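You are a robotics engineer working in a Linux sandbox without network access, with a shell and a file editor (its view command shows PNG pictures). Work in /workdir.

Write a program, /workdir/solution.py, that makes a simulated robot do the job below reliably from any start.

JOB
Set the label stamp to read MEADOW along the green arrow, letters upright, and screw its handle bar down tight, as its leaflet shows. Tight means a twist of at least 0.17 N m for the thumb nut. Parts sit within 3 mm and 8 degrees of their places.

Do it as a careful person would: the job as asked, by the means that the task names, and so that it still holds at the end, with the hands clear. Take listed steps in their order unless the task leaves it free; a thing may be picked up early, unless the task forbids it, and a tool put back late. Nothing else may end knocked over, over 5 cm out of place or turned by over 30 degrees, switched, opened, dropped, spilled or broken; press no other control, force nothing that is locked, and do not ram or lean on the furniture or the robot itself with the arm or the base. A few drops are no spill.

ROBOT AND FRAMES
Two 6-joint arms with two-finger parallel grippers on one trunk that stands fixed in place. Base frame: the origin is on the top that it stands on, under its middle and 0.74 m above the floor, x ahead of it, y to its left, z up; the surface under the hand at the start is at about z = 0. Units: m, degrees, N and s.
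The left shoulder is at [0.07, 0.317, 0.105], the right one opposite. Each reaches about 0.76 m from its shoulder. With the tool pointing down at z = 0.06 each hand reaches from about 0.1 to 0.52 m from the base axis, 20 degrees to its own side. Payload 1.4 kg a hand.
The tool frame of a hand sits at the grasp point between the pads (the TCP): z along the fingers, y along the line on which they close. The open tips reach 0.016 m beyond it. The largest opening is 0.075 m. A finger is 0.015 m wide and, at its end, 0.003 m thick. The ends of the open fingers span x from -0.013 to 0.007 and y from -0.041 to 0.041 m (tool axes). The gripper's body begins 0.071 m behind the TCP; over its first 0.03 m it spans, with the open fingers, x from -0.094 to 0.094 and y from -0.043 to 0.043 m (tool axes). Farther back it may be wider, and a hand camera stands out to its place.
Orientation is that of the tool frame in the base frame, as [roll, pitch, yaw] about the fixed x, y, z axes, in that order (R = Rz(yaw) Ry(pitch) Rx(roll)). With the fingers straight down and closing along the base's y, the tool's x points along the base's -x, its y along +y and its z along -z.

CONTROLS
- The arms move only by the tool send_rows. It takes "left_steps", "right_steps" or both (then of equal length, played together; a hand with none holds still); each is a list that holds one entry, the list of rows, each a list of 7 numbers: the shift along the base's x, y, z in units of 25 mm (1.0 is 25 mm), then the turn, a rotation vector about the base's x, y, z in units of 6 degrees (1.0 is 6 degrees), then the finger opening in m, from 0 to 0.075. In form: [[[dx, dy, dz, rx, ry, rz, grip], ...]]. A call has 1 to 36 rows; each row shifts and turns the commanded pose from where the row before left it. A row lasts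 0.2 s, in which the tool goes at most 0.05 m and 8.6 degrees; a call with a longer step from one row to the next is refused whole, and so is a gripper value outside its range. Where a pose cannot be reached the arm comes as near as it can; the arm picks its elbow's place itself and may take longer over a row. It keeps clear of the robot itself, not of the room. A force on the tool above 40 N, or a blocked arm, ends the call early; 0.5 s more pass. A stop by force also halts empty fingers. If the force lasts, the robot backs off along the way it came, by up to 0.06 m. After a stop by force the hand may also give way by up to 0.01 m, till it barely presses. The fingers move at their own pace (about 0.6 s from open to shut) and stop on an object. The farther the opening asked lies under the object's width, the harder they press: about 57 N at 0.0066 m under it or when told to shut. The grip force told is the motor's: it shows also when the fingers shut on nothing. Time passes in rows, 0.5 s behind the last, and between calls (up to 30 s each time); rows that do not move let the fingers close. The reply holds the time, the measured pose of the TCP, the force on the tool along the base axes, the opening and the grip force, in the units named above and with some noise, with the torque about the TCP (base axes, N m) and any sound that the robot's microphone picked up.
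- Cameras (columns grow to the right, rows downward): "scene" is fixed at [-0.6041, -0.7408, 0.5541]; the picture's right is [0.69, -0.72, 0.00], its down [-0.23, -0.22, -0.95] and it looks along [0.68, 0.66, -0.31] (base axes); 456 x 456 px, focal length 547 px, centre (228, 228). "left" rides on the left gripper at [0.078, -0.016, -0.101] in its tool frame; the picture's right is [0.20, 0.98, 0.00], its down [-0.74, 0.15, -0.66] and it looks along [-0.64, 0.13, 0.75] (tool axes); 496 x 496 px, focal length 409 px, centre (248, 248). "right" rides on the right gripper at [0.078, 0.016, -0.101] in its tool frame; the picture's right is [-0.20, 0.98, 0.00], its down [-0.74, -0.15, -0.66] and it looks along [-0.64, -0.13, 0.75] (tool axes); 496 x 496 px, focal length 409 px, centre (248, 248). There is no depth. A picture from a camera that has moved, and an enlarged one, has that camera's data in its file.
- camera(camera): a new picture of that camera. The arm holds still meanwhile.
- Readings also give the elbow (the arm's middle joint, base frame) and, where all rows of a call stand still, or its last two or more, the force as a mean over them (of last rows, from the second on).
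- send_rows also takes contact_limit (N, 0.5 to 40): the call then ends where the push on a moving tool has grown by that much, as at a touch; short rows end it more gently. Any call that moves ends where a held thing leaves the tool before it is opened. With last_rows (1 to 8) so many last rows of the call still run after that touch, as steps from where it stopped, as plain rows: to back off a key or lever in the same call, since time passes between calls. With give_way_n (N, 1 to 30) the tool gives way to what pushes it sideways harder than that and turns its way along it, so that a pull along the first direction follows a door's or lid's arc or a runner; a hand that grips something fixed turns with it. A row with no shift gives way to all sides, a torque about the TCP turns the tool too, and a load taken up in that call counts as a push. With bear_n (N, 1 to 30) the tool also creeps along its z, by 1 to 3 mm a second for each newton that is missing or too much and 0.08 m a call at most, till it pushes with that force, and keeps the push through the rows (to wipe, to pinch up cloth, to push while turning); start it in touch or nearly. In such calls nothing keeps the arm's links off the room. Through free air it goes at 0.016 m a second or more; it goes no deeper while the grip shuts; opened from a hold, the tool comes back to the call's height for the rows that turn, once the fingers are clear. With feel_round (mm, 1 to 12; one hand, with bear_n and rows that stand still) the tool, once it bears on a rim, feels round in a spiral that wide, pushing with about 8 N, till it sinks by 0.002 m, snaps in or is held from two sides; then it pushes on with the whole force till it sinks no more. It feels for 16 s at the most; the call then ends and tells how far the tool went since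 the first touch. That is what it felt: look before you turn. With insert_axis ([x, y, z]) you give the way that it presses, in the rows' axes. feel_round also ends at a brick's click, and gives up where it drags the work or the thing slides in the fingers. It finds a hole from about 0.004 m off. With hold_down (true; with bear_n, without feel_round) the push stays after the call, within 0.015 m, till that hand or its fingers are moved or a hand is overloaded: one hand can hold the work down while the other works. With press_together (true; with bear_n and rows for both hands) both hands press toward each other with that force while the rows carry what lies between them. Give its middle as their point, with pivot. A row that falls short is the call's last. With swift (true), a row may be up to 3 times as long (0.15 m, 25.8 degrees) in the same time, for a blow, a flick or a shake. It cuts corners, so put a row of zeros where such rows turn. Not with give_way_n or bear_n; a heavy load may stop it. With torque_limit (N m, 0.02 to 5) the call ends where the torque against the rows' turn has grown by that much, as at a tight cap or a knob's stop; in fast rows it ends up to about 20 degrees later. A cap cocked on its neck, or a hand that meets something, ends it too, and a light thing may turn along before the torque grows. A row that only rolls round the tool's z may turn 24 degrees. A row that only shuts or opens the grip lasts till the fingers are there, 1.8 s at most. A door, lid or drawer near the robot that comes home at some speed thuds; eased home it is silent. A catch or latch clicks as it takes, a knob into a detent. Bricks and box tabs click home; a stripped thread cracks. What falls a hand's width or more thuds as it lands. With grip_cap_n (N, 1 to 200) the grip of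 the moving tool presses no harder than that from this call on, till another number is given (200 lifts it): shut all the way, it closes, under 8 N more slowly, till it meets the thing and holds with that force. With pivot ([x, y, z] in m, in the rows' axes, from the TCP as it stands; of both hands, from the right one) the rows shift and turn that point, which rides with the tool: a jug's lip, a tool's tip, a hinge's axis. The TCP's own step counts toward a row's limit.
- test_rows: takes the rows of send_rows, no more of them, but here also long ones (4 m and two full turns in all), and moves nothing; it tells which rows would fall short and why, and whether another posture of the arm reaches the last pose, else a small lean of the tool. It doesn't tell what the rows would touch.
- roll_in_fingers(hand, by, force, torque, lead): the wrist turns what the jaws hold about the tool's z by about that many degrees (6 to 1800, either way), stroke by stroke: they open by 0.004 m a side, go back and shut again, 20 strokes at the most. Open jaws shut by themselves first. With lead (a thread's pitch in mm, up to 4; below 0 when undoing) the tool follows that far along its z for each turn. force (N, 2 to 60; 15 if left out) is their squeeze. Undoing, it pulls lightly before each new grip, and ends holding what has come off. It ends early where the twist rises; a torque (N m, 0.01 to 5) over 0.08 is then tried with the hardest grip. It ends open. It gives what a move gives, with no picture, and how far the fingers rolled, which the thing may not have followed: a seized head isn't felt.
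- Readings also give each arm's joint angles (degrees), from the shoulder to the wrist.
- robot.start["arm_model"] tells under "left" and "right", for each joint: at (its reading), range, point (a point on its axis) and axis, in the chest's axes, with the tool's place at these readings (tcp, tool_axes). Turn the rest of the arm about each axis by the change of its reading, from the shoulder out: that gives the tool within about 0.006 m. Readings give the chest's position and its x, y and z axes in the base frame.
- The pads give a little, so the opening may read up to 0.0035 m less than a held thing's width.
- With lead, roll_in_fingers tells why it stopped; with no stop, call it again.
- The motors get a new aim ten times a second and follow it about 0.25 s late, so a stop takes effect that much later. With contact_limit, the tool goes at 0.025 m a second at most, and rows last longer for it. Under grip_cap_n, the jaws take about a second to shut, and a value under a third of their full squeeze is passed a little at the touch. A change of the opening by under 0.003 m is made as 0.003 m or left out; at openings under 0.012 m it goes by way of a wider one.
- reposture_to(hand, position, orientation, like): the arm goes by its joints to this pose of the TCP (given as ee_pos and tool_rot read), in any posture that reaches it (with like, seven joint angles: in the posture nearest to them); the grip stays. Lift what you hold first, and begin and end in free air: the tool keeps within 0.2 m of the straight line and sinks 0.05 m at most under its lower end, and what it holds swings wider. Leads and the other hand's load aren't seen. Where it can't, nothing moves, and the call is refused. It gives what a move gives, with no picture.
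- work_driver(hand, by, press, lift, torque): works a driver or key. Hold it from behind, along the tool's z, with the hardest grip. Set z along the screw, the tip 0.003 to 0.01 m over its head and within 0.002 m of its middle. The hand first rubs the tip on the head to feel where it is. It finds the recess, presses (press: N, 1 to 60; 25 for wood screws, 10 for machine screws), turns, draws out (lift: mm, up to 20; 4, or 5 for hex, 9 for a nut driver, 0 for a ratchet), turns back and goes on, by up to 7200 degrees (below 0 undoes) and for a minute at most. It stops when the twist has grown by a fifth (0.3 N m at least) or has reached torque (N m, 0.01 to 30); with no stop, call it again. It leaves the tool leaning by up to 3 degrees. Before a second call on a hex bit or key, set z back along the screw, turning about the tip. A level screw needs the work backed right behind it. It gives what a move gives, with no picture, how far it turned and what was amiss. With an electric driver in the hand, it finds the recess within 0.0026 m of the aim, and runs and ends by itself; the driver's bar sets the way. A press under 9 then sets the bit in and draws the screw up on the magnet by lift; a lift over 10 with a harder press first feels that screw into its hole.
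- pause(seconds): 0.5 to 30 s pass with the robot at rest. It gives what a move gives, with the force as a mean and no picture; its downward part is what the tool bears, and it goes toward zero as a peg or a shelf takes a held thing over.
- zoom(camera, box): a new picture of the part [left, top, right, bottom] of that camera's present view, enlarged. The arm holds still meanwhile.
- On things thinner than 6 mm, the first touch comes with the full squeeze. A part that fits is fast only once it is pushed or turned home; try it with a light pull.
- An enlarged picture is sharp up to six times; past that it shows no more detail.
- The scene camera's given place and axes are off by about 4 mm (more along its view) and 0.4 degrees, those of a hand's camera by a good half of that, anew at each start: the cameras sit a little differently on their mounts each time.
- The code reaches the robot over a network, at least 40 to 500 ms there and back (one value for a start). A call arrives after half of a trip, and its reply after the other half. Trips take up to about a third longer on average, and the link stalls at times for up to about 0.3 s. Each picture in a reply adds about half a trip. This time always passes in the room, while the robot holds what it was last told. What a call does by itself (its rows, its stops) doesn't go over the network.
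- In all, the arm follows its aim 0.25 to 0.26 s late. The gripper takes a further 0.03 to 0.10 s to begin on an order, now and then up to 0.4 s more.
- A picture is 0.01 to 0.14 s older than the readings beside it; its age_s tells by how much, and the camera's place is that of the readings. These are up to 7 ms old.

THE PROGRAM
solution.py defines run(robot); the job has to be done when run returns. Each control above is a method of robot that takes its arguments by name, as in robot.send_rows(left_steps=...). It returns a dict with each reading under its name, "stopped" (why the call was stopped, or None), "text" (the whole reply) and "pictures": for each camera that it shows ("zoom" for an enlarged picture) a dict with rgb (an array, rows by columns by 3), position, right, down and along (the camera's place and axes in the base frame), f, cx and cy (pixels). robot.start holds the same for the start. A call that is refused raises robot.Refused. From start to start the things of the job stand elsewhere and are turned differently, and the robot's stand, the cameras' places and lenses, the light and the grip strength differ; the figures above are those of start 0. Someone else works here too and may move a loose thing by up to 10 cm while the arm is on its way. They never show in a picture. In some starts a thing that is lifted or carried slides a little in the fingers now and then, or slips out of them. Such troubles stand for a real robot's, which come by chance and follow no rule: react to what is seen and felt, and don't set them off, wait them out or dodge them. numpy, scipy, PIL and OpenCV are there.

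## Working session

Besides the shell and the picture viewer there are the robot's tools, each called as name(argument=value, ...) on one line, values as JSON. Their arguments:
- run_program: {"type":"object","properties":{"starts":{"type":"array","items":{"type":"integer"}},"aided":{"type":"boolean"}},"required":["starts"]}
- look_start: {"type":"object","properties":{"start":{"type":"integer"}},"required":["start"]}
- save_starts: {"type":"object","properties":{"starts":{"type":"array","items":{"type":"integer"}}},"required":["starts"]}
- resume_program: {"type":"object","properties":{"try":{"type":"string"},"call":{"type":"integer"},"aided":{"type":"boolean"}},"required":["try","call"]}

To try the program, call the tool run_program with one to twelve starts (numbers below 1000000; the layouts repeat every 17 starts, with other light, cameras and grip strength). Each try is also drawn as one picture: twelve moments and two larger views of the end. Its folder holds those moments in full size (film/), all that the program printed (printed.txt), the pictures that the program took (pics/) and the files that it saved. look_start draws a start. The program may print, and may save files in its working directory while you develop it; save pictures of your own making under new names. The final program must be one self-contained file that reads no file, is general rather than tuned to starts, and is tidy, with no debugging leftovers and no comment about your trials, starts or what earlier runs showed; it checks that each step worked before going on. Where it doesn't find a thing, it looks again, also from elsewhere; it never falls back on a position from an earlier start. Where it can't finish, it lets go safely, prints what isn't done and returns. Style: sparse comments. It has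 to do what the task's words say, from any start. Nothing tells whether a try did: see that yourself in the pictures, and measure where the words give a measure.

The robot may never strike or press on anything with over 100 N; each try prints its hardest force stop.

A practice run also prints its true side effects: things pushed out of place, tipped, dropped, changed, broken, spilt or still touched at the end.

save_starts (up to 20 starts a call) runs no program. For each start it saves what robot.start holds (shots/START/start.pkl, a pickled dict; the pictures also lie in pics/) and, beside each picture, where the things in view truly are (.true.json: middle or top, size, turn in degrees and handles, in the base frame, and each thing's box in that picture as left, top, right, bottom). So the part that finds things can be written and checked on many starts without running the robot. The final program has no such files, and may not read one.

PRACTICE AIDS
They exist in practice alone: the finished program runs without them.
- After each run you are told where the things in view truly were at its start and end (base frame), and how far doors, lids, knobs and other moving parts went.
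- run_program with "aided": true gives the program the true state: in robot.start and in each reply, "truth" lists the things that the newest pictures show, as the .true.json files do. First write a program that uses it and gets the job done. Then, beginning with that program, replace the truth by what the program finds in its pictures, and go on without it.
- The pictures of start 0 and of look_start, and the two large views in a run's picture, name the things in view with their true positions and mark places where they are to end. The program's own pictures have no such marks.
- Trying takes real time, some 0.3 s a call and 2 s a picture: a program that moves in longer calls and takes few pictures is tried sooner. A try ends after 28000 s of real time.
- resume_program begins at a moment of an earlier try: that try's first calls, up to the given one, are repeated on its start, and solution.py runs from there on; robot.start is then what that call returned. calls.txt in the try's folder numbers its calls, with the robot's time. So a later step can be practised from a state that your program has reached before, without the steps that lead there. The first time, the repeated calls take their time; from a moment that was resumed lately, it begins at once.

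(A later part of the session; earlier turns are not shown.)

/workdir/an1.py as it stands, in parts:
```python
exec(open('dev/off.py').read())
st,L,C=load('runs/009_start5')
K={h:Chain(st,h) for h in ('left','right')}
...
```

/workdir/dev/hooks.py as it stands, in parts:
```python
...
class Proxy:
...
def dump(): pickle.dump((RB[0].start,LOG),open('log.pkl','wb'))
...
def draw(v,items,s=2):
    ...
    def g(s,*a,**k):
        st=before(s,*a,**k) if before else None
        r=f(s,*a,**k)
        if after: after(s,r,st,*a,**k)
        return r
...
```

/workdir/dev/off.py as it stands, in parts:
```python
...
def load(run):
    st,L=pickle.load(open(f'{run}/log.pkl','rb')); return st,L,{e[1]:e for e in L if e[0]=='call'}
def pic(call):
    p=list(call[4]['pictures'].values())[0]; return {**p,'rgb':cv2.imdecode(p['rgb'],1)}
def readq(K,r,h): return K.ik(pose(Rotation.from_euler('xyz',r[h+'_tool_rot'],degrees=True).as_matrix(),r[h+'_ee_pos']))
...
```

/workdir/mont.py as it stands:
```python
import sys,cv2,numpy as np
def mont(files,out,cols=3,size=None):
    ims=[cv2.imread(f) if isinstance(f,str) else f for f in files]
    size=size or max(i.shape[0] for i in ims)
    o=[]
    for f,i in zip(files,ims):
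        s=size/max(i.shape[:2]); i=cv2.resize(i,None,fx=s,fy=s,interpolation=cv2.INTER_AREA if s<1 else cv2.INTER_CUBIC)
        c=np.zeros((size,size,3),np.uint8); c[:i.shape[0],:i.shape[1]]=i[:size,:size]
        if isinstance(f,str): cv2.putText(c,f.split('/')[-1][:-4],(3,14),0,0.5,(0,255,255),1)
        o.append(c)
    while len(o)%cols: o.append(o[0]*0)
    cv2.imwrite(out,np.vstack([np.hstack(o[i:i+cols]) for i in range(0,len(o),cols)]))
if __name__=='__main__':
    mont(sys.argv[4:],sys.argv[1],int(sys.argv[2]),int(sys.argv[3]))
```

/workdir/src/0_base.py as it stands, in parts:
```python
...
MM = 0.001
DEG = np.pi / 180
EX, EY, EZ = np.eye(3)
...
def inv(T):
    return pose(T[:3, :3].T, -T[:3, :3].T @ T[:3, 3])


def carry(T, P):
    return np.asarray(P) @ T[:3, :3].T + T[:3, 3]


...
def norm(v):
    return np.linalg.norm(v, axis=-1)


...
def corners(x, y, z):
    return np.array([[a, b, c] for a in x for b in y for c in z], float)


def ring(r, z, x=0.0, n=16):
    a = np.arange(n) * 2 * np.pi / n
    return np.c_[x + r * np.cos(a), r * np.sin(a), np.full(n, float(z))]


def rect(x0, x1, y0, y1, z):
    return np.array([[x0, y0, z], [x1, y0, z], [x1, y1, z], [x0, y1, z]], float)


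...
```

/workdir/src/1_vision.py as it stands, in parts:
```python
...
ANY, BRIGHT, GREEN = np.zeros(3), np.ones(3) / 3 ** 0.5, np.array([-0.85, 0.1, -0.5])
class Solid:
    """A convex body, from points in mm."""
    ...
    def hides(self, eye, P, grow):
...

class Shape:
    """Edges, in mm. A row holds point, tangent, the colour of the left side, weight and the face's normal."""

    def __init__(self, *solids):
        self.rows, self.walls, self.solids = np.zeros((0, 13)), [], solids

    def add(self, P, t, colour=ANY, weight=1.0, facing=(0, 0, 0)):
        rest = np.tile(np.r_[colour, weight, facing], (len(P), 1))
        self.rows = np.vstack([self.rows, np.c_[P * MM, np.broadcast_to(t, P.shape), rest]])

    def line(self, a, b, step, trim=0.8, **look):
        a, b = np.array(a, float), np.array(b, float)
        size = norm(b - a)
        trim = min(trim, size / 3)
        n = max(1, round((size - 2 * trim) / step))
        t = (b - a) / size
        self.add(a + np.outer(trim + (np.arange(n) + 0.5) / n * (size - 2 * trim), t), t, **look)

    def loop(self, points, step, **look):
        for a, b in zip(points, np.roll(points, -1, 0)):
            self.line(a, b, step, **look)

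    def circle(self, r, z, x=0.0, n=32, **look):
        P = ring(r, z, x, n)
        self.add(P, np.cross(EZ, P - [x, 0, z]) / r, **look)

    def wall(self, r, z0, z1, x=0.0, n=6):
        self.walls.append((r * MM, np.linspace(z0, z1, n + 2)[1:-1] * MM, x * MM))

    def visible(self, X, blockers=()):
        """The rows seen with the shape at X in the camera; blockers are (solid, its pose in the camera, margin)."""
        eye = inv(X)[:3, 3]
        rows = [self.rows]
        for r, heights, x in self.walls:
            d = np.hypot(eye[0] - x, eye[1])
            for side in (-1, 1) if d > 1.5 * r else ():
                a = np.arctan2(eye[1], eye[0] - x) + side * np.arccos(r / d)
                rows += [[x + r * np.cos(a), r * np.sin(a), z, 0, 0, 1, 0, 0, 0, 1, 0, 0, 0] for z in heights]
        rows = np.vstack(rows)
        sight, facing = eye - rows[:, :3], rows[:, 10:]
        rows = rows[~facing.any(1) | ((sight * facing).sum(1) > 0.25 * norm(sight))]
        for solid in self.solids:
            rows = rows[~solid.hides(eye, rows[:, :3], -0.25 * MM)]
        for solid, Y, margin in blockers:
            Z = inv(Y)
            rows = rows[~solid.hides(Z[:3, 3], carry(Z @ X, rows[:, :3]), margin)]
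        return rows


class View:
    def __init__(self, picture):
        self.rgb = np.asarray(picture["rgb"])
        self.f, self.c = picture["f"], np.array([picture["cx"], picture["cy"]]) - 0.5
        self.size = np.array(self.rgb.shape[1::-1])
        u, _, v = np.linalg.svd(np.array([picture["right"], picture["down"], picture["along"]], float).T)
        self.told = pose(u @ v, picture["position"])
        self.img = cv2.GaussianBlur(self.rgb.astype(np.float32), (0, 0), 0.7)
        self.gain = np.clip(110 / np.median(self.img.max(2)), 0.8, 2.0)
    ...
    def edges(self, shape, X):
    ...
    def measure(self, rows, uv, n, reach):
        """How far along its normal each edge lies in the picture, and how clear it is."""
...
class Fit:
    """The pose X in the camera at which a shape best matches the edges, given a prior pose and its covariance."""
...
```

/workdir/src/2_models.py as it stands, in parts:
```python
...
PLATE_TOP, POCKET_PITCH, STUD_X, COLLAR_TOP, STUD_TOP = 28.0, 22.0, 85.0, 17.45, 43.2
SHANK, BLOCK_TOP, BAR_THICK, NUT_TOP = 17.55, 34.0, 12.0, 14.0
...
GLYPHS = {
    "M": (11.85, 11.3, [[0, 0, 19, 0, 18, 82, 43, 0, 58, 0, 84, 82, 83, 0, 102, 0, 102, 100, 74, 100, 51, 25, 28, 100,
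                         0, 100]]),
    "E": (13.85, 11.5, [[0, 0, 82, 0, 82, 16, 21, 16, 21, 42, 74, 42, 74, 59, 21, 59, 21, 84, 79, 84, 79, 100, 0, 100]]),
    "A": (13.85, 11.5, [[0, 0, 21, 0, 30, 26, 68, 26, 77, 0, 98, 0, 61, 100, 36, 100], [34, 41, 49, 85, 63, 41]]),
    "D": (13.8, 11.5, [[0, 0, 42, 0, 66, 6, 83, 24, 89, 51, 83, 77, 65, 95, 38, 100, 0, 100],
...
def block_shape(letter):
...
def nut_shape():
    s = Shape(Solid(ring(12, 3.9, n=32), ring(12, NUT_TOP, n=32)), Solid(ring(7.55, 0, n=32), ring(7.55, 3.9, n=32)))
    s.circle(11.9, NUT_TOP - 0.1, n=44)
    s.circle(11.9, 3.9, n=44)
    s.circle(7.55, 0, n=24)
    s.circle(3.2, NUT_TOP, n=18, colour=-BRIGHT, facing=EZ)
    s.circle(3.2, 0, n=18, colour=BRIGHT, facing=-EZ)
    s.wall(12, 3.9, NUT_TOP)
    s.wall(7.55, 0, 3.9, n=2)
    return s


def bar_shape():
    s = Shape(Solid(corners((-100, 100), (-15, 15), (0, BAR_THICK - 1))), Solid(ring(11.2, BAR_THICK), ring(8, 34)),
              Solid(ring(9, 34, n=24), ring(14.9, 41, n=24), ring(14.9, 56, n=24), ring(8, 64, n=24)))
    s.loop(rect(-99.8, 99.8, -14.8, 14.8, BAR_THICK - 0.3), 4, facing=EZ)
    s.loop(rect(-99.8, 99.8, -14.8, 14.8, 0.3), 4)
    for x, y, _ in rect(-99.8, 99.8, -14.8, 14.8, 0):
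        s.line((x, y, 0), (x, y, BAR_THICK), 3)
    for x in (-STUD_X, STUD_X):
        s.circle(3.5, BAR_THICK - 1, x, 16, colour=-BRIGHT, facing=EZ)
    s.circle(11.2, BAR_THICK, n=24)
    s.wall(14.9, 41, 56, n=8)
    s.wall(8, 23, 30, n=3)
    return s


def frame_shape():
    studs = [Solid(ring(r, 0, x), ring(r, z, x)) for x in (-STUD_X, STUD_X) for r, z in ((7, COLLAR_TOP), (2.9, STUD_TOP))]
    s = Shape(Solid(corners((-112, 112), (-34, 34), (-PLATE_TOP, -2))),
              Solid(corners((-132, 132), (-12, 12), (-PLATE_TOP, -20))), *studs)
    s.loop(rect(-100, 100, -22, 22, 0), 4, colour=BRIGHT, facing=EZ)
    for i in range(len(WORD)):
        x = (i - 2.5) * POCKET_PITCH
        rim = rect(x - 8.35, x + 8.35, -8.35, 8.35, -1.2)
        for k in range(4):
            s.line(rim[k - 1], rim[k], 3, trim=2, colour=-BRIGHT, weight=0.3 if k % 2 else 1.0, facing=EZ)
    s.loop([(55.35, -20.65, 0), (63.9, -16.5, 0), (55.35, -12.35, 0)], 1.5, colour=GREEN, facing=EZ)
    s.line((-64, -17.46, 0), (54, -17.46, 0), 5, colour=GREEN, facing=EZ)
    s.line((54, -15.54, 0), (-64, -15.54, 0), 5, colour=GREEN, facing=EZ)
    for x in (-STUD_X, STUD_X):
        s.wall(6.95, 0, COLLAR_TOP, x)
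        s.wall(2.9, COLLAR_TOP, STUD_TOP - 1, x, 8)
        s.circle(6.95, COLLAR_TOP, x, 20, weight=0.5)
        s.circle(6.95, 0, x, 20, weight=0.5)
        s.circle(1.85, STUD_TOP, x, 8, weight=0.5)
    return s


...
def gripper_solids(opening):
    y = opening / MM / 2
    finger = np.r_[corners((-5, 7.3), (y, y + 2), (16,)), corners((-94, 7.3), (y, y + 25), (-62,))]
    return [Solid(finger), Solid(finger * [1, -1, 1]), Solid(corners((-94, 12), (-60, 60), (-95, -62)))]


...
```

run_program(starts=[1,6,9], aided=true)

```text
start 1: the program ran to its end; ended at 254 s after 163 calls; force stops 0; side effects: none; picture: runs/013_start1/film.png
truly, at the start (base frame, m): letter block middle [0.451, -0.013, 0.017], turned 80.0 degrees; letter block middle [0.48, 0.28, 0.017], turned 85.0 degrees; letter block middle [0.237, 0.224, 0.017], turned 69.0 degrees; letter block middle [0.472, 0.222, 0.017], turned 166.0 degrees; letter block middle [0.531, 0.35, 0.017], turned -127.0 degrees; letter block middle [0.205, 0.16, 0.017], turned 27.0 degrees; handle bar middle [0.348, -0.338, 0.032], turned 150.0 degrees; thumb nut middle [0.333, -0.118, 0.007], turned -135.0 degrees; thumb nut middle [0.21, -0.189, 0.007], turned 148.0 degrees; letter holder middle [0.337, 0.305, 0.009], turned -90.0 degrees; stamp frame middle [0.352, 0.06, 0.044], turned -90.0 degrees; toy lantern middle [0.242, -0.511, 0.049], turned -90.0 degrees; toadstool cap middle [0.332, -0.54, 0.01], turned -90.0 degrees; toadstool stem middle [0.242, -0.553, 0.033], turned -90.0 degrees; stamp leaflet middle [0.629, 0.065, 0.133], turned -89.0 degrees; toadstool cap middle [0.377, -0.6, 0.01], turned -90.0 degrees
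truly, at the end (base frame, m): letter block middle [0.451, -0.013, 0.017], turned 80.0 degrees; letter block middle [0.125, 0.223, 0.01], turned 64.0 degrees; handle bar middle [0.348, -0.338, 0.032], turned 150.0 degrees; thumb nut middle [0.333, -0.118, 0.007], turned -135.0 degrees; thumb nut middle [0.21, -0.189, 0.007], turned 148.0 degrees; stamp frame middle [0.352, 0.06, 0.044], turned -90.0 degrees; stamp leaflet middle [0.629, 0.065, 0.133], turned -89.0 degrees; letter holder middle [0.337, 0.305, 0.009], turned -90.0 degrees; charcoal carton middle [0.237, 0.865, 0.01], turned -96.0 degrees; coir tablet middle [0.317, 0.87, 0.01], turned -90.0 degrees; plant feed carton middle [0.392, 0.865, 0.01], turned -82.0 degrees
 letter E ok 0.94 n149 [-0.8  0.2 -0.2  0.1 -0.3 -0. ]
[38 57s] see l letter A ok 0.99 n140 [ 0.1  0.3 -2.7  0.4  0.  -0. ]
[42 69s] see l letter A ok 1.00 n140 [-0.6  0.7  0.5  0.4 -0.3 -0.4]
[45 72s] see l letter A FAIL 0.10 n132 [-4.4 -0.3  0.   0.   0.  -3.1]
[47 78s] see l letter D ok 0.99 n168 [-2.   0.3 -0.6  0.   0.2 -0.4]
[50 85s] see l letter D ok 0.92 n126 [-1.7  3.   0.7  0.2  0.1  0.6]
[53 92s] see l letter D ok 0.99 n170 [-0.8 -0.6 -0.6 -0.   0.3 -0.1]
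[56 95s] see l letter D ok 0.99 n169 [-0.6  0.4 -0.5  0.1  0.2 -0.5]
[59 98s] see l letter O ok 0.85 n130 [-0.8  1.  -1.4 -0.3 -0.1 -0. ]
[62 103s] see l letter O ok 0.90 n166 [ 0.6  0.8 -0.3 -0.2  0.2 -0.8]
[65 110s] see l letter W ok 1.00 n142 [ 2.6 -2.6  0.3  0.   0.2  0.8]
[68 115s] see l letter W ok 1.00 n125 [-0.3  0.1  0.6 -0.2  0.  -0.7]
[71 118s] see l letter W ok 0.97 n149 [-0.3 -0.7 -0.5 -0.2  0.   0.1]
[74 123s] see l letter W ok 0.96 n142 [ 0.6  0.  -0.6  0.   0.3  0.4]
[77 130s] see l frame ok 0.93 n194 [ 0.2 -1.7  1.4 -0.2 -0.1  0.1]
[81 136s] see l frame ok 0.96 n305 [-0.6  0.1  1.   0.2  0.   0.2]
[86 138s] see l frame ok 0.95 n321 [-1.2  0.5  0.4  0.   0.2  0.2]
[91 143s] see l frame ok 0.97 n251 [-0.8  1.3  1.  -0.3  0.2 -0.2]
[98 158s] see r letter M ok 0.96 n156 [-0.3 -1.3 -4.1 -0.1  0.1 -0.1]
[101 160s] see r letter M ok 0.97 n157 [ 0.1 -1.5 -1.  -0.4 -0.2 -0.2]
[104 166s] see r letter M ok 0.91 n142 [ 0.6 -1.3 -0.9  0.1  0.1  0.3]
[107 171s] see r letter M ok 0.94 n156 [ 0.4 -0.1 -1.4 -0.1 -0.2 -0.9]
[110 179s] see r handle bar ok 0.91 n226 [-3.8  3.7 -2.4 -1.2 -0.4 -0.3]
[115 186s] see r handle bar ok 0.75 n161 [-0.5 -3.1 -2.1  0.3  0.2 -0.1]
[119 192s] see r handle bar ok 0.76 n217 [ 0.4  2.2 -0.4  0.9 -0.2 -0.1]
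[124 200s] see r handle bar ok 0.74 n220 [ 0.8  0.6 -0.   0.1  0.1 -0.1]
[129 205s] see r thumb nut ok 0.93 n96 [-0.5  0.9 -0.6 -0.4 -0.  -1.2]
[132 208s] see r thumb nut ok 0.84 n95 [-1.   0.5 -0.2 -0.2  0.1 -2.4]
[135 213s] see r thumb nut ok 0.97 n97 [-0.2 -0.7 -0.4 -0.   0.1  0. ]
[138 218s] see r thumb nut ok 0.97 n98 [-1.7  0.8  0.1  0.2  0.3 -2.3]
[141 224s] see r thumb nut ok 0.93 n96 [ 1.2  1.1 -0.1 -0.4 -0.  -4.3]
[144 229s] see r thumb nut ok 0.88 n96 [ 0.9  0.7  0.2 -0.   0.1 16.4]
[147 233s] see r frame ok 0.96 n265 [-0.8 -1.  -0.7  0.4 -0.  -0. ]
[151 236s] see r frame ok 0.97 n222 [-0.6 -0.7  0.7  0.2  0.1  0.1]
[155 244s] see r frame ok 0.95 n244 [-0.4  0.9  1.  -0.5  0.1  0.2]
[161 254s] see r frame ok 0.96 n188 [-1.4 -2.5  0.1 -0.2  0.1  0.4]

start 6: the program ran to its end; ended at 232 s after 158 calls; force stops 0; side effects: none; picture: runs/013_start6/film.png
truly, at the start (base frame, m): letter block middle [0.109, -0.066, 0.017], turned -3.0 degrees; letter block middle [0.207, -0.165, 0.017], turned -139.0 degrees; letter block middle [0.435, -0.297, 0.017], turned -108.0 degrees; letter block middle [0.271, -0.098, 0.017], turned -180.0 degrees; letter block middle [0.221, -0.062, 0.017], turned 97.0 degrees; letter block middle [0.464, -0.142, 0.017], turned 165.0 degrees; handle bar middle [0.189, -0.445, 0.032], turned 147.0 degrees; thumb nut middle [0.232, -0.256, 0.007], turned 146.0 degrees; thumb nut middle [0.31, -0.293, 0.007], turned 140.0 degrees; stamp frame middle [0.352, -0.14, 0.044], turned -90.0 degrees; letter holder middle [0.337, 0.105, 0.009], turned -90.0 degrees; stamp leaflet middle [0.629, -0.182, 0.133], turned -90.0 degrees
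truly, at the end (base frame, m): letter block middle [0.109, -0.066, 0.017], turned -3.0 degrees; letter block middle [0.207, -0.165, 0.017], turned -139.0 degrees; letter block middle [0.435, -0.297, 0.017], turned -108.0 degrees; letter block middle [0.271, -0.098, 0.017], turned -180.0 degrees; letter block middle [0.221, -0.062, 0.017], turned 97.0 degrees; letter block middle [0.464, -0.142, 0.017], turned 165.0 degrees; handle bar middle [0.189, -0.445, 0.032], turned 147.0 degrees; thumb nut middle [0.232, -0.256, 0.007], turned 146.0 degrees; thumb nut middle [0.31, -0.293, 0.007], turned 140.0 degrees; stamp frame middle [0.352, -0.14, 0.044], turned -90.0 degrees; stamp leaflet middle [0.629, -0.182, 0.133], turned -90.0 degrees; letter holder middle [0.337, 0.105, 0.009], turned -90.0 degrees
letter M ok 0.92 n195 [-1.9  0.6 -0.1 -0.1  0.4  0.4]
[39 56s] see r letter M ok 0.93 n198 [-0.6 -0.1 -1.  -0.2  0.   0.8]
[42 62s] see r letter E ok 0.93 n136 [ 5.6 -4.4  0.3 -0.2 -0.4 -0.2]
[45 65s] see r letter E ok 0.98 n142 [ 0.9  0.1  0.9 -0.1  0.1  0.5]
[48 70s] see r letter E ok 0.99 n130 [ 1.4 -0.9  1.1 -0.3  0.3  0.6]
[51 76s] see r letter E ok 0.91 n130 [-1.9 -0.5  1.1  0.1  0.2 -1.3]
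[54 81s] see r letter A ok 0.96 n140 [ 3.2 -1.2 -0.3 -0.2  0.   0.9]
[57 88s] see r letter A ok 0.98 n137 [ 2.4 -0.5 -1.3 -0.1 -0.5 -0. ]
[60 91s] see r letter A ok 0.99 n120 [ 1.4 -0.8 -0.4  0.1 -0.5  0. ]
[63 94s] see r letter A ok 0.95 n165 [ 1.5  0.9 -0.9 -0.  -0.3  0. ]
[66 100s] see r letter D ok 0.98 n143 [ 0.2  0.6 -0.  -0.2  0.2 -0.4]
[69 102s] see r letter D ok 0.96 n134 [ 0.5  0.9  0.9 -0.1 -0.1 -0.5]
[72 105s] see r letter D ok 0.95 n144 [-0.5  1.2  0.1 -0.2  0.  -0.2]
[75 108s] see r letter D ok 1.00 n139 [-1.1  1.1  0.9 -0.3  0.2 -0.6]
[78 112s] see r letter O ok 0.92 n140 [ 1.8 -0.5 -1.   0.2 -0.3  0.3]
[81 116s] see r letter O ok 0.89 n140 [ 2.5 -0.2 -1.5  0.1 -0.1  0.4]
[84 120s] see r letter O ok 0.88 n121 [ 1.  -0.8 -1.   0.   0.2  0. ]
[88 133s] see r letter O ok 0.92 n116 [ 0.4  0.6 -1.4  0.2  0.1  0.2]
[91 136s] see r letter W ok 0.93 n145 [-0.3 -2.5 -0.1 -0.   0.2 -0.5]
[94 141s] see r letter W ok 0.98 n152 [ 0.1  0.  -0.7 -0.1 -0.  -0.3]
[97 144s] see r letter W ok 0.96 n138 [-1.1  0.2  1.2 -0.4  0.2 -0.1]
[100 150s] see r letter W ok 0.96 n175 [-0.7 -0.7 -0.7 -0.   0.1  0.1]
[103 156s] see r handle bar ok 0.84 n154 [ 1.   3.9 -0.8  0.5  0.4  0. ]
[108 166s] see r handle bar ok 0.76 n218 [1.5 1.4 2.5 0.6 0.2 0.3]
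[113 169s] see r handle bar ok 0.79 n212 [ 0.8  1.   0.7  0.4 -0.1 -0.2]
[118 174s] see r handle bar ok 0.83 n115 [-0.4  1.  -1.4  0.1 -0.1 -0.3]
[122 178s] see r thumb nut ok 0.89 n97 [ 0.2  0.6 -0.  -0.1  0.1  2.9]
[125 181s] see r thumb nut ok 0.96 n97 [ 1.1 -0.5  0.  -0.1  0.1  4.3]
[128 185s] see r thumb nut ok 0.86 n95 [ 0.4  0.3 -0.1  0.1  0.1  2.9]
[131 189s] see r thumb nut ok 0.80 n97 [ 2.7  2.7  0.1  0.1 -0.1 13.4]
[135 199s] see r thumb nut ok 0.94 n97 [-1.6  1.4 -0.  -0.2 -0.1  2. ]
[138 201s] see r thumb nut ok 0.92 n96 [-0.8  0.8 -0.2 -0.1 -0.1 -0.4]
[142 210s] see r frame ok 0.88 n248 [-1.1  0.1  0.5  0.3  0.7  0. ]
[146 213s] see r frame ok 0.94 n235 [-1.  -1.   0.9  0.3  0.1  0. ]
[151 222s] see r frame ok 0.95 n206 [-0.3  1.7  2.1 -0.1 -0.1 -0.3]
[156 232s] see r frame ok 0.94 n187 [-0.5 -0.7  0.7  0.1  0.1  0.1]

start 9: the program ran to its end; ended at 283 s after 176 calls; force stops 0; side effects: none; picture: runs/013_start9/film.png
truly, at the start (base frame, m): letter block middle [0.39, 0.292, 0.017], turned 2.0 degrees; letter block middle [0.172, 0.006, 0.017], turned 19.0 degrees; letter block middle [0.256, 0.269, 0.017], turned 72.0 degrees; letter block middle [0.232, 0.084, 0.017], turned 14.0 degrees; letter block middle [0.323, 0.303, 0.017], turned 169.0 degrees; letter block middle [0.426, -0.082, 0.017], turned 163.0 degrees; handle bar middle [0.379, -0.48, 0.032], turned 143.0 degrees; thumb nut middle [0.274, 0.014, 0.007], turned 77.0 degrees; thumb nut middle [0.234, -0.255, 0.007], turned 152.0 degrees; letter holder middle [0.337, 0.155, 0.009], turned -90.0 degrees; stamp frame middle [0.352, -0.09, 0.044], turned -90.0 degrees; stamp leaflet middle [0.567, 0.002, 0.133], turned -88.0 degrees; toadstool stem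 middle [0.242, -0.703, 0.033], turned -90.0 degrees
truly, at the end (base frame, m): letter block middle [0.39, 0.292, 0.017], turned 2.0 degrees; letter block middle [0.172, 0.006, 0.017], turned 19.0 degrees; letter block middle [0.256, 0.269, 0.017], turned 72.0 degrees; letter block middle [0.232, 0.084, 0.017], turned 14.0 degrees; letter block middle [0.323, 0.303, 0.017], turned 169.0 degrees; letter block middle [0.426, -0.082, 0.017], turned 163.0 degrees; handle bar middle [0.379, -0.48, 0.032], turned 143.0 degrees; thumb nut middle [0.274, 0.014, 0.007], turned 77.0 degrees; thumb nut middle [0.234, -0.255, 0.007], turned 152.0 degrees; stamp frame middle [0.352, -0.09, 0.044], turned -90.0 degrees; stamp leaflet middle [0.567, 0.002, 0.133], turned -88.0 degrees; letter holder middle [0.337, 0.155, 0.009], turned -90.0 degrees
ter E ok 1.00 n144 [-0.1 -0.7  0.5 -0.1  0.3 -0. ]
[49 84s] see l letter E ok 0.98 n128 [ 0.  -0.3 -0.   0.1  0.2 -0.4]
[53 94s] see l letter A ok 0.97 n142 [ 1.1 -1.  -0.7 -0.1 -0.4 -0.3]
[56 99s] see l letter A ok 0.97 n141 [-0.2 -0.4 -0.1 -0.2 -0.2  0.3]
[59 106s] see l letter A ok 0.95 n140 [ 0.8  0.1  0.4 -0.  -0.3 -0.5]
[62 108s] see l letter A ok 1.00 n141 [ 0.6  0.3  0.2  0.  -0.2  0.2]
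[65 111s] see l letter D ok 0.98 n123 [-0.7 -2.9  1.4 -0.3  0.4  0. ]
[68 118s] see l letter D ok 1.00 n145 [ 0.9 -0.1 -0.1 -0.1 -0.   0.8]
[71 121s] see l letter D ok 0.96 n142 [-0.8  0.7 -0.3  0.   0.1  0.1]
[74 126s] see l letter D ok 0.99 n146 [-0.9 -0.7 -1.3  0.1  0.2 -0. ]
[77 131s] see l letter O ok 0.90 n135 [ 0.5 -1.2 -0.9 -0.  -0.  -0.8]
[80 138s] see l letter O ok 0.96 n134 [ 0.  -0.5 -0.8 -0.3 -0.3  1.6]
[83 146s] see l letter O ok 0.96 n169 [-0.8  0.2 -0.3 -0.1  0.1  0.2]
[86 153s] see l letter O ok 0.92 n131 [ 0.1  0.  -0.1 -0.3  0.2 -0.6]
[89 157s] see l thumb nut ok 1.00 n97 [-0.3 -1.2 -0.1 -0.3 -0.1 -1.5]
[92 161s] see l thumb nut ok 0.84 n96 [ 0.2 -0.5 -0.9  0.  -0.3  0.4]
[96 171s] see l thumb nut ok 0.93 n97 [-0.1 -0.7 -0.5  0.2  0.1 -0.3]
[99 178s] see l frame ok 0.96 n328 [ 1.   0.1 -0.7 -0.1 -0.  -0. ]
[104 181s] see l frame ok 0.94 n265 [ 1.2 -1.5 -0.6  0.1  0.2 -0.2]
[108 186s] see l frame ok 0.97 n274 [-1.1  1.5  0.5  0.2 -0.1  0.1]
[113 190s] see l frame ok 0.96 n317 [-0.1  0.4  1.  -0.1 -0.1  0. ]
[119 203s] see r letter W ok 0.98 n145 [ 0.   0.7 -1.3 -0.4 -0.3 -0.7]
[122 206s] see r letter W ok 1.00 n144 [-0.1  0.2  1.1 -0.5  0.   0.1]
[125 209s] see r letter W ok 0.97 n149 [-0.2  0.2 -0.9 -0.3 -0.1  0.3]
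[128 213s] see r letter W ok 0.98 n142 [ 0.5  0.2 -0.2 -0.3  0.  -0. ]
[131 220s] see r handle bar ok 0.83 n173 [-2.4  9.4 -3.7 -0.2  0.6  0.2]
[135 224s] see r handle bar ok 0.86 n112 [ 1.2 -2.2 -0.7  1.2  1.   0.1]
[139 230s] see r handle bar ok 0.74 n223 [-0.2  2.   2.2 -0.  -0.1 -0.1]
[144 233s] see r handle bar ok 0.76 n214 [-0.6  0.7  1.4 -0.1  0.1  0. ]
[149 238s] see r thumb nut ok 0.96 n97 [ 1.9 -2.4 -1.7 -0.   0.  -3.8]
[152 246s] see r thumb nut ok 0.99 n97 [ 0.9  3.   0.2  0.6 -0.  16.7]
[156 257s] see r thumb nut ok 0.93 n97 [-0.6 -1.4  0.1 -0.3  0.2  1.9]
[159 263s] see r frame ok 0.94 n329 [-1.3 -1.4  0.1  0.   0.2  0.1]
[164 268s] see r frame ok 0.95 n296 [-2.5 -0.6  1.2 -0.   0.3 -0. ]
[169 277s] see r frame ok 0.95 n206 [-0.6  0.9  1.  -0.1  0.  -0.2]
[173 281s] see r frame ok 0.94 n295 [ 1.5 -0.1  0.3 -0.1 -0.2  0. ]
```

```bash
cd /workdir && python3 - <<'E'
p='src/1_vision.py'; s=open(p).read()
a=s.index('class Shape:'); b=s.index('class View:')
s=s[:a]+'''class Shape:
    """Edges, in mm. A row holds point, tangent, the colour of the left side, weight, face normal and rounding."""

    def __init__(self, *solids):
        self.rows, self.solids = np.zeros((0, 14)), list(solids)

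    def add(self, P, t, colour=ANY, weight=1.0, facing=(0, 0, 0), radius=0.0):
        for r in (radius, -radius) if radius else (0,):
            rest = np.tile(np.r_[colour, weight, facing, r * MM], (len(P), 1))
            self.rows = np.vstack([self.rows, np.c_[P * MM, np.broadcast_to(t, P.shape), rest]])

    def line(self, a, b, step, trim=0.8, **look):
        a, b = np.array(a, float), np.array(b, float)
        size = norm(b - a)
        trim = min(trim, size / 3)
        n = max(1, round((size - 2 * trim) / step))
        t = (b - a) / size
        self.add(a + np.outer(trim + (np.arange(n) + 0.5) / n * (size - 2 * trim), t), t, **look)

    def loop(self, points, step, **look):
        for a, b in zip(points, np.roll(points, -1, 0)):
            self.line(a, b, step, **look)

    def circle(self, r, z, x=0.0, n=32, **look):
        P = ring(r, z, x, n)
        self.add(P, np.cross(EZ, P - [x, 0, z]) / r, **look)

    def box(self, x, y, low, high, r, step, **look):
        """A box with rounded edges, of which only the outline shows reliably."""
        core = corners((r - x, x - r), (r - y, y - r), (low + r, high - r))
        for i, j in ((i, i + bit) for i in range(8) for bit in (1, 2, 4) if not i & bit):
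            self.line(core[i], core[j], step, radius=r, **look)
        self.solids.append(Solid(*[core + r * np.sign(core - core.mean(0)) * np.maximum(e, 0.4) for e in np.eye(3)]))

    def outline(self, eye):
        rows = self.rows.copy()
        t, r, sight = rows[:, 3:6], rows[:, 13:14], eye - rows[:, :3]
        sight -= t * (sight * t).sum(1, keepdims=True)
        d = norm(sight)[:, None] + 1e-9
        k = np.clip(r / d, -1, 1)
        rows[:, :3] += r * (np.cross(t, sight) * np.sqrt(1 - k * k) + k * sight) / d
        return rows

    def visible(self, X, blockers=()):
        """The rows seen with the shape at X in the camera; blockers are (solid, its pose in the camera, margin)."""
        eye = inv(X)[:3, 3]
        rows = self.outline(eye)
        sight, facing = eye - rows[:, :3], rows[:, 10:13]
        steep = np.abs((sight * rows[:, 3:6]).sum(1)) > 0.98 * norm(sight)
        rows = rows[~steep & (~facing.any(1) | ((sight * facing).sum(1) > 0.25 * norm(sight)))]
        for solid in self.solids:
            rows = rows[~solid.hides(eye, rows[:, :3], -0.12 * MM)]
        for solid, Y, margin in blockers:
            Z = inv(Y)
            rows = rows[~solid.hides(Z[:3, 3], carry(Z @ X, rows[:, :3]), margin)]
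        return rows


'''+s[b:]
open(p,'w').write(s)
E
cd runs/013_start6/pics; ls | grep zoom.png | wc -l; python3 ../../../mont.py ../../../p.png 4 400 $(ls *zoom.png | tail -34 | head -10) $(ls *zoom.png | tail -10 | head -6)
```

```text
57
```

View /workdir/p.png

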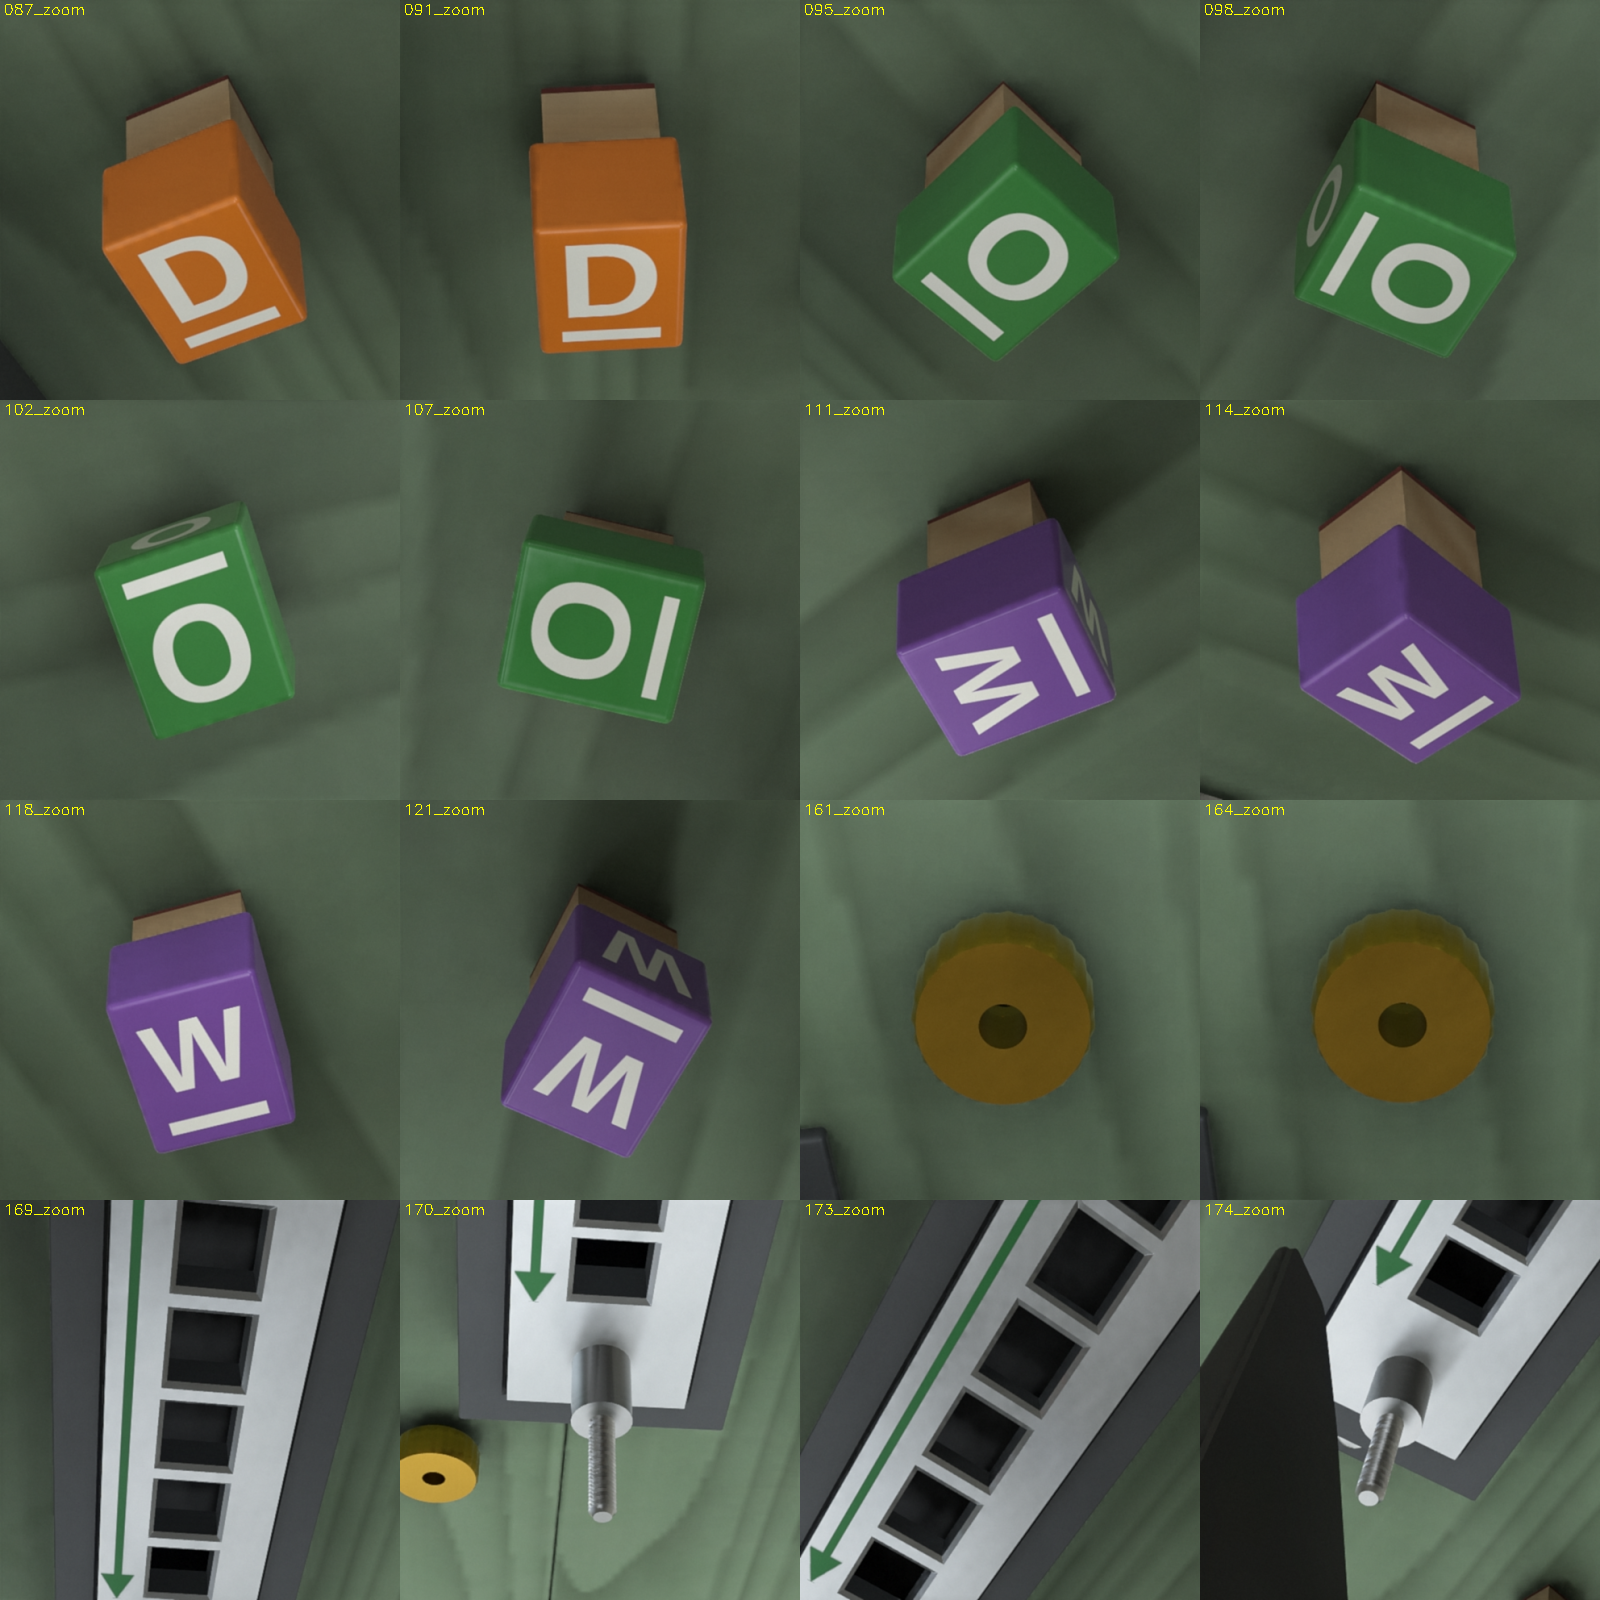

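```bash
cd /workdir && cat > dev/cal.py <<'E'
exec(open('/workdir/dev/off.py').read())
import os
RUNS=['runs/009_start5','runs/010_start2','runs/010_start5','runs/013_start1','runs/013_start6','runs/013_start9']
def gather(name,held=True):
    out=[]
    for run in RUNS:
        st,L,C=load(run)
        for e in L:
            if e[0]=='learn' and e[3]==name and e[10]: n,X,w,mount=e[1],e[7],e[13],e[11]
            elif e[0]=='hold' and e[3]==name and held: n,X,w,mount=e[1],e[4],e[6],e[7]
            else: continue
            a=n
            while C[a-1][2] in('camera','zoom'): a-=1
            b=n
            while b+1 in C and C[b+1][2]=='zoom': b+=1
            ps=[]
            for k in range(a,b+1):
                ps.append(C[k][4]['pictures'])
            bl=[(s,inv(mount),1.5*MM) for s in gripper_solids(w)]
            hold=[x for x in L if x[0]=='hold' and a<=x[1]<=b and x[3]!=name]
            if hold:
                sh=block_shape('M') if 'letter' in hold[0][3] else bar_shape() if 'bar' in hold[0][3] else nut_shape()
                bl+=[(s,hold[0][4],1.5*MM) for s in sh.solids]
            out.append(dict(run=run,n=n,X=X,pics=ps,bl=bl,kind=e[0],loaded=bool(hold)))
    return out
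def views_of(o,zoom=None):
    V=[]
    for p in o['pics']:
        k,p=list(p.items())[0]
        if zoom is not None and (k=='zoom')!=zoom: continue
        v=View({**p,'rgb':cv2.imdecode(p['rgb'],1)}); v.blockers=o['bl']; V.append(v)
    return V
_out=Shape.outline
Shape.outline=lambda s,eye:np.c_[_out(s,eye),np.arange(len(s.rows))]
LOOSE=np.diag([5*MM]*3+[5*DEG]*3)**2
def calibrate(build,th,obs,sig,iters=4,reach=(6,4,3)):
    keys=list(th); t0=np.array([th[k] for k in keys],float); t=t0.copy(); sg=np.array([sig.get(k,sig['*']) for k in keys])
    for it in range(iters):
        S=build(dict(zip(keys,t))); Sd=[build(dict(zip(keys,t+1e-5*e))) for e in np.eye(len(t))]
        A=np.diag(1/sg**2); b=-(t-t0)/sg**2; sh=[]; es=[]
        for o in obs:
            V=o['V']; r=reach[min(it,len(reach)-1)]
            f=Fit(V,S,o['X'],o['X'],LOOSE,(8,6,4,3) if it==0 else (4,3)); 
            if f.share<.45: continue
            o['X']=X=f.X; sh.append(f.share); eye=inv(X)[:3,3]; P0=S.outline(eye)[:,:3]
            dP=np.stack([(s.outline(eye)[:,:3]-P0)/1e-5 for s in Sd],-1)
            Js=[];E=[];W=[]
            for v in V:
                rows,uv,n=v.edges(S,X)
                if len(rows)<3: continue
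                rr=int(np.clip(r*v.f/2000,2,r)); e,clear=v.measure(rows,uv,n,rr); P=carry(X,rows[:,:3]); z=v.f/P[:,2]
                d=np.c_[n,-(n*P[:,:2]).sum(1)/P[:,2]]*z[:,None]@X[:3,:3]
                Js.append(np.c_[d,np.cross(rows[:,:3],d),np.einsum('ni,nik->nk',d,dP[rows[:,14].astype(int)])]); E.append(e)
                W.append(clear/(1+(e/(.5*rr))**2)**2/np.hypot(.3,.03*MM*z)**2/4); es.append((e/z/MM)[clear>.5])
            J,e,w=np.vstack(Js),np.concatenate(E),np.concatenate(W)
            H=(J.T*w)@J; g=J.T@(w*e); Hp=np.linalg.inv(H[:6,:6]+np.linalg.inv(LOOSE))
            A+=H[6:,6:]-H[6:,:6]@Hp@H[:6,6:]; b+=g[6:]-H[6:,:6]@Hp@g[:6]
        t+=np.linalg.solve(A,b)
        print(it,len(sh),'share',np.round(np.mean(sh),3),'med|e| mm',np.round(np.median(np.abs(np.concatenate(es))),3))
    return dict(zip(keys,t)),dict(zip(keys,np.sqrt(np.diag(np.linalg.inv(A)))))
E
python3 - <<'E'
p='/workdir/src/2_models.py'; s=open(p).read()
s=s.replace("s.wall(12, 3.9, NUT_TOP)","s.line((0, 0, 3.9), (0, 0, NUT_TOP), 1.5, radius=12)").replace("s.wall(7.55, 0, 3.9, n=2)","s.line((0, 0, 0), (0, 0, 3.9), 1.5, radius=7.55)")
s=s.replace("s.wall(14.9, 41, 56, n=8)","s.line((0, 0, 41), (0, 0, 56), 2, radius=14.9)").replace("s.wall(8, 23, 30, n=3)","s.line((0, 0, 23), (0, 0, 30), 2, radius=8)")
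s=s.replace("s.wall(6.95, 0, COLLAR_TOP, x)","s.line((x, 0, 0), (x, 0, COLLAR_TOP), 3, radius=6.95)").replace("s.wall(2.9, COLLAR_TOP, STUD_TOP - 1, x, 8)","s.line((x, 0, COLLAR_TOP), (x, 0, STUD_TOP - 1), 3, radius=2.9)")
open(p,'w').write(s)
E
cat > cal_block.py <<'E'
exec(open('dev/cal.py').read())
def oval(x,y,a,b,a0,a1,n):
    t=np.linspace(a0,a1,n)*DEG; return np.c_[x+a*np.cos(t),y+b*np.sin(t)]
res={}
for c in sys.argv[1]:
    top,front,outl=GLYPHS[c]; mid=np.array([max(outl[0][::2])/2,50])
    O=[(np.reshape(o,(-1,2))-mid)/100*top+[0,2.35] for o in outl]
    if c=='O': O=[oval(0,2.35,6.7,6.85,0,337.5,16),oval(0,2.35,4.0,4.7,360,30,12)]
    th=dict(r=1.,sh=SHANK,sw=8.15,sz=2.8,ux=6.9,u0=-9.3,u1=-7.3,fs=front/top,fx=0.,fz=25.7)
    for i,o in enumerate(O):
        for j,p in enumerate(o): th[f'{i}x{j}']=p[0]; th[f'{i}y{j}']=p[1]
    def build(t):
        s=Shape(Solid(corners((-8.15,8.15),(-8.15,8.15),(2.8,SHANK)),rect(-6.8,6.8,-6.8,6.8,0)))
        s.box(10,12,t['sh'],34,t['r'],1.97); w=t['sw']
        s.loop(rect(-w,w,-w,w,t['sz']),1.93,weight=.5)
        for x,y,_ in rect(-w,w,-w,w,0): s.line((x,y,t['sz']),(x,y,t['sh']),1.9)
        ink=-BRIGHT if c=='E' else BRIGHT
        for i,o in enumerate(O):
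            u=np.array([t[f'{i}x{j}'] for j in range(len(o))]); v=np.array([t[f'{i}y{j}'] for j in range(len(o))])
            s.loop(np.c_[u,v,0*u+34],.7,trim=.3,colour=ink,facing=EZ)
            s.loop(np.c_[u*t['fs']+t['fx'],0*u-12,t['fz']+(v-2.35)*t['fs']],.7,trim=.3,colour=ink,facing=-EY)
        s.loop(rect(-t['ux'],t['ux'],t['u0'],t['u1'],34),1.21,colour=ink,facing=EZ,trim=.4)
        return s
    obs=gather('letter '+c)
    for o in obs: o['V']=views_of(o,True)
    obs=[o for o in obs if o['V']]
    t,sd=calibrate(build,th,obs,{'*':.3,'fs':.05,'sh':1,'sz':1,'r':1},5)
    print(c,len(obs),{k:(round(t[k],2),round(sd[k],2)) for k in list(t)[:10]})
    res=dict(t=t,O=[np.array([[t[f'{i}x{j}'],t[f'{i}y{j}']] for j in range(len(o))]) for i,o in enumerate(O)])
    print([o.round(2).tolist() for o in res['O']]); pickle.dump(res,open(f'cal_{c}.pkl','wb'))
    S=build(t); o=obs[-1]; v=max(o['V'],key=lambda v:len(v.edges(S,o['X'])[0])); cv2.imwrite(f'c_{c}.png',draw(v,[(S,o['X'])]))
E
(python3 cal_block.py MEA > a.txt 2>&1 &) ; python3 cal_block.py DOW > b.txt 2>&1; sleep 15; cat a.txt b.txt | sed 's/np.float64//g'; python3 mont.py p.png 3 600 c_?.png
```

```text
0 22 share 0.968 med|e| mm 0.064
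1 22 share 0.994 med|e| mm 0.03
2 22 share 0.992 med|e| mm 0.027
3 22 share 0.992 med|e| mm 0.026
4 22 share 0.992 med|e| mm 0.025
M 22 {'r': ((0.78), (0.01)), 'sh': ((17.04), (0.02)), 'sw': ((8.09), (0.01)), 'sz': ((2.89), (0.03)), 'ux': ((6.93), (0.02)), 'u0': ((-9.27), (0.01)), 'u1': ((-7.15), (0.01)), 'fs': ((0.94), (0.0)), 'fx': ((-0.07), (0.01)), 'fz': ((25.21), (0.02))}
[[[-6.1, -3.48], [-3.76, -3.48], [-3.91, 5.86], [-1.04, -3.48], [0.89, -3.48], [3.75, 5.79], [3.62, -3.48], [5.96, -3.49], [5.96, 8.36], [2.57, 8.36], [-0.04, -0.15], [-2.7, 8.36], [-6.11, 8.37]]]
0 20 share 0.949 med|e| mm 0.083
1 20 share 0.982 med|e| mm 0.026
2 20 share 0.986 med|e| mm 0.022
3 20 share 0.987 med|e| mm 0.021
4 20 share 0.988 med|e| mm 0.021
E 20 {'r': ((0.75), (0.02)), 'sh': ((17.17), (0.03)), 'sw': ((8.04), (0.01)), 'sz': ((3.02), (0.05)), 'ux': ((6.81), (0.02)), 'u0': ((-9.15), (0.01)), 'u1': ((-7.27), (0.01)), 'fs': ((0.79), (0.0)), 'fx': ((0.0), (0.04)), 'fz': ((25.27), (0.03))}
[[[-5.43, -4.54], [5.97, -4.53], [5.96, -2.42], [-2.61, -2.44], [-2.61, 1.5], [4.94, 1.5], [4.94, 3.61], [-2.61, 3.6], [-2.61, 7.35], [5.56, 7.35], [5.56, 9.49], [-5.43, 9.47]]]
0 22 share 0.956 med|e| mm 0.067
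1 22 share 0.99 med|e| mm 0.03
2 22 share 0.989 med|e| mm 0.028
3 22 share 0.99 med|e| mm 0.025
4 22 share 0.991 med|e| mm 0.025
A 22 {'r': ((0.72), (0.02)), 'sh': ((17.16), (0.03)), 'sw': ((8.07), (0.01)), 'sz': ((3.17), (0.05)), 'ux': ((6.97), (0.02)), 'u0': ((-9.29), (0.01)), 'u1': ((-7.16), (0.01)), 'fs': ((0.85), (0.0)), 'fx': ((0.05), (0.02)), 'fz': ((25.21), (0.04))}
[[[-6.86, -4.42], [-3.88, -4.41], [-2.67, -0.91], [2.44, -0.9], [3.64, -4.41], [6.59, -4.41], [1.6, 9.29], [-1.84, 9.28]], [[-1.98, 1.3], [-0.12, 6.9], [1.74, 1.31]]]
0 28 share 0.945 med|e| mm 0.072
1 28 share 0.98 med|e| mm 0.031
2 28 share 0.986 med|e| mm 0.028
3 28 share 0.987 med|e| mm 0.029
4 28 share 0.987 med|e| mm 0.029
D 28 {'r': ((0.62), (0.01)), 'sh': ((16.96), (0.02)), 'sw': ((8.09), (0.01)), 'sz': ((2.47), (0.04)), 'ux': ((6.95), (0.02)), 'u0': ((-9.3), (0.01)), 'u1': ((-7.16), (0.01)), 'fs': ((0.84), (0.0)), 'fx': ((-0.14), (0.02)), 'fz': ((25.07), (0.02))}
[[[-5.96, -4.41], [0.54, -4.42], [3.3, -3.64], [5.62, -1.21], [6.44, 2.55], [5.62, 6.29], [3.21, 8.6], [0.05, 9.34], [-5.95, 9.32]], [[-3.0, -2.11], [-3.0, 7.04], [0.25, 7.01], [2.53, 5.81], [3.49, 2.55], [2.51, -0.84], [0.4, -2.1]]]
0 21 share 0.945 med|e| mm 0.095
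1 21 share 0.978 med|e| mm 0.024
2 21 share 0.981 med|e| mm 0.023
3 21 share 0.98 med|e| mm 0.022
4 21 share 0.979 med|e| mm 0.022
O 21 {'r': ((0.86), (0.02)), 'sh': ((16.9), (0.03)), 'sw': ((8.07), (0.01)), 'sz': ((2.03), (0.05)), 'ux': ((6.93), (0.02)), 'u0': ((-9.3), (0.01)), 'u1': ((-7.19), (0.01)), 'fs': ((0.87), (0.0)), 'fx': ((-0.18), (0.03)), 'fz': ((25.26), (0.03))}
[[[6.43, 2.35], [6.06, 5.05], [4.77, 7.27], [2.62, 8.62], [-0.02, 9.02], [-2.7, 8.62], [-4.84, 7.28], [-6.13, 5.12], [-6.51, 2.36], [-6.06, -0.37], [-4.73, -2.5], [-2.59, -3.8], [0.0, -4.17], [2.56, -3.75], [4.66, -2.43], [5.99, -0.28]], [[3.65, 2.4], [3.21, -0.0], [1.96, -1.51], [-0.02, -2.0], [-1.98, -1.52], [-3.3, 0.0], [-3.76, 2.38], [-3.36, 4.81], [-2.07, 6.35], [-0.01, 6.85], [1.99, 6.33], [3.25, 4.77]]]
0 33 share 0.962 med|e| mm 0.068
1 33 share 0.981 med|e| mm 0.033
2 33 share 0.98 med|e| mm 0.03
3 33 share 0.982 med|e| mm 0.029
4 33 share 0.982 med|e| mm 0.029
W 33 {'r': ((0.58), (0.01)), 'sh': ((17.02), (0.02)), 'sw': ((8.12), (0.01)), 'sz': ((2.77), (0.03)), 'ux': ((6.97), (0.02)), 'u0': ((-9.33), (0.01)), 'u1': ((-7.18), (0.01)), 'fs': ((0.95), (0.0)), 'fx': ((-0.13), (0.02)), 'fz': ((25.01), (0.04))}
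[[[-4.52, -2.75], [-1.83, -2.76], [-0.07, 5.19], [1.69, -2.75], [4.38, -2.75], [7.09, 7.65], [4.75, 7.64], [3.05, -0.47], [1.28, 7.64], [-1.32, 7.64], [-3.11, -0.54], [-4.85, 7.62], [-7.2, 7.64]]]
```

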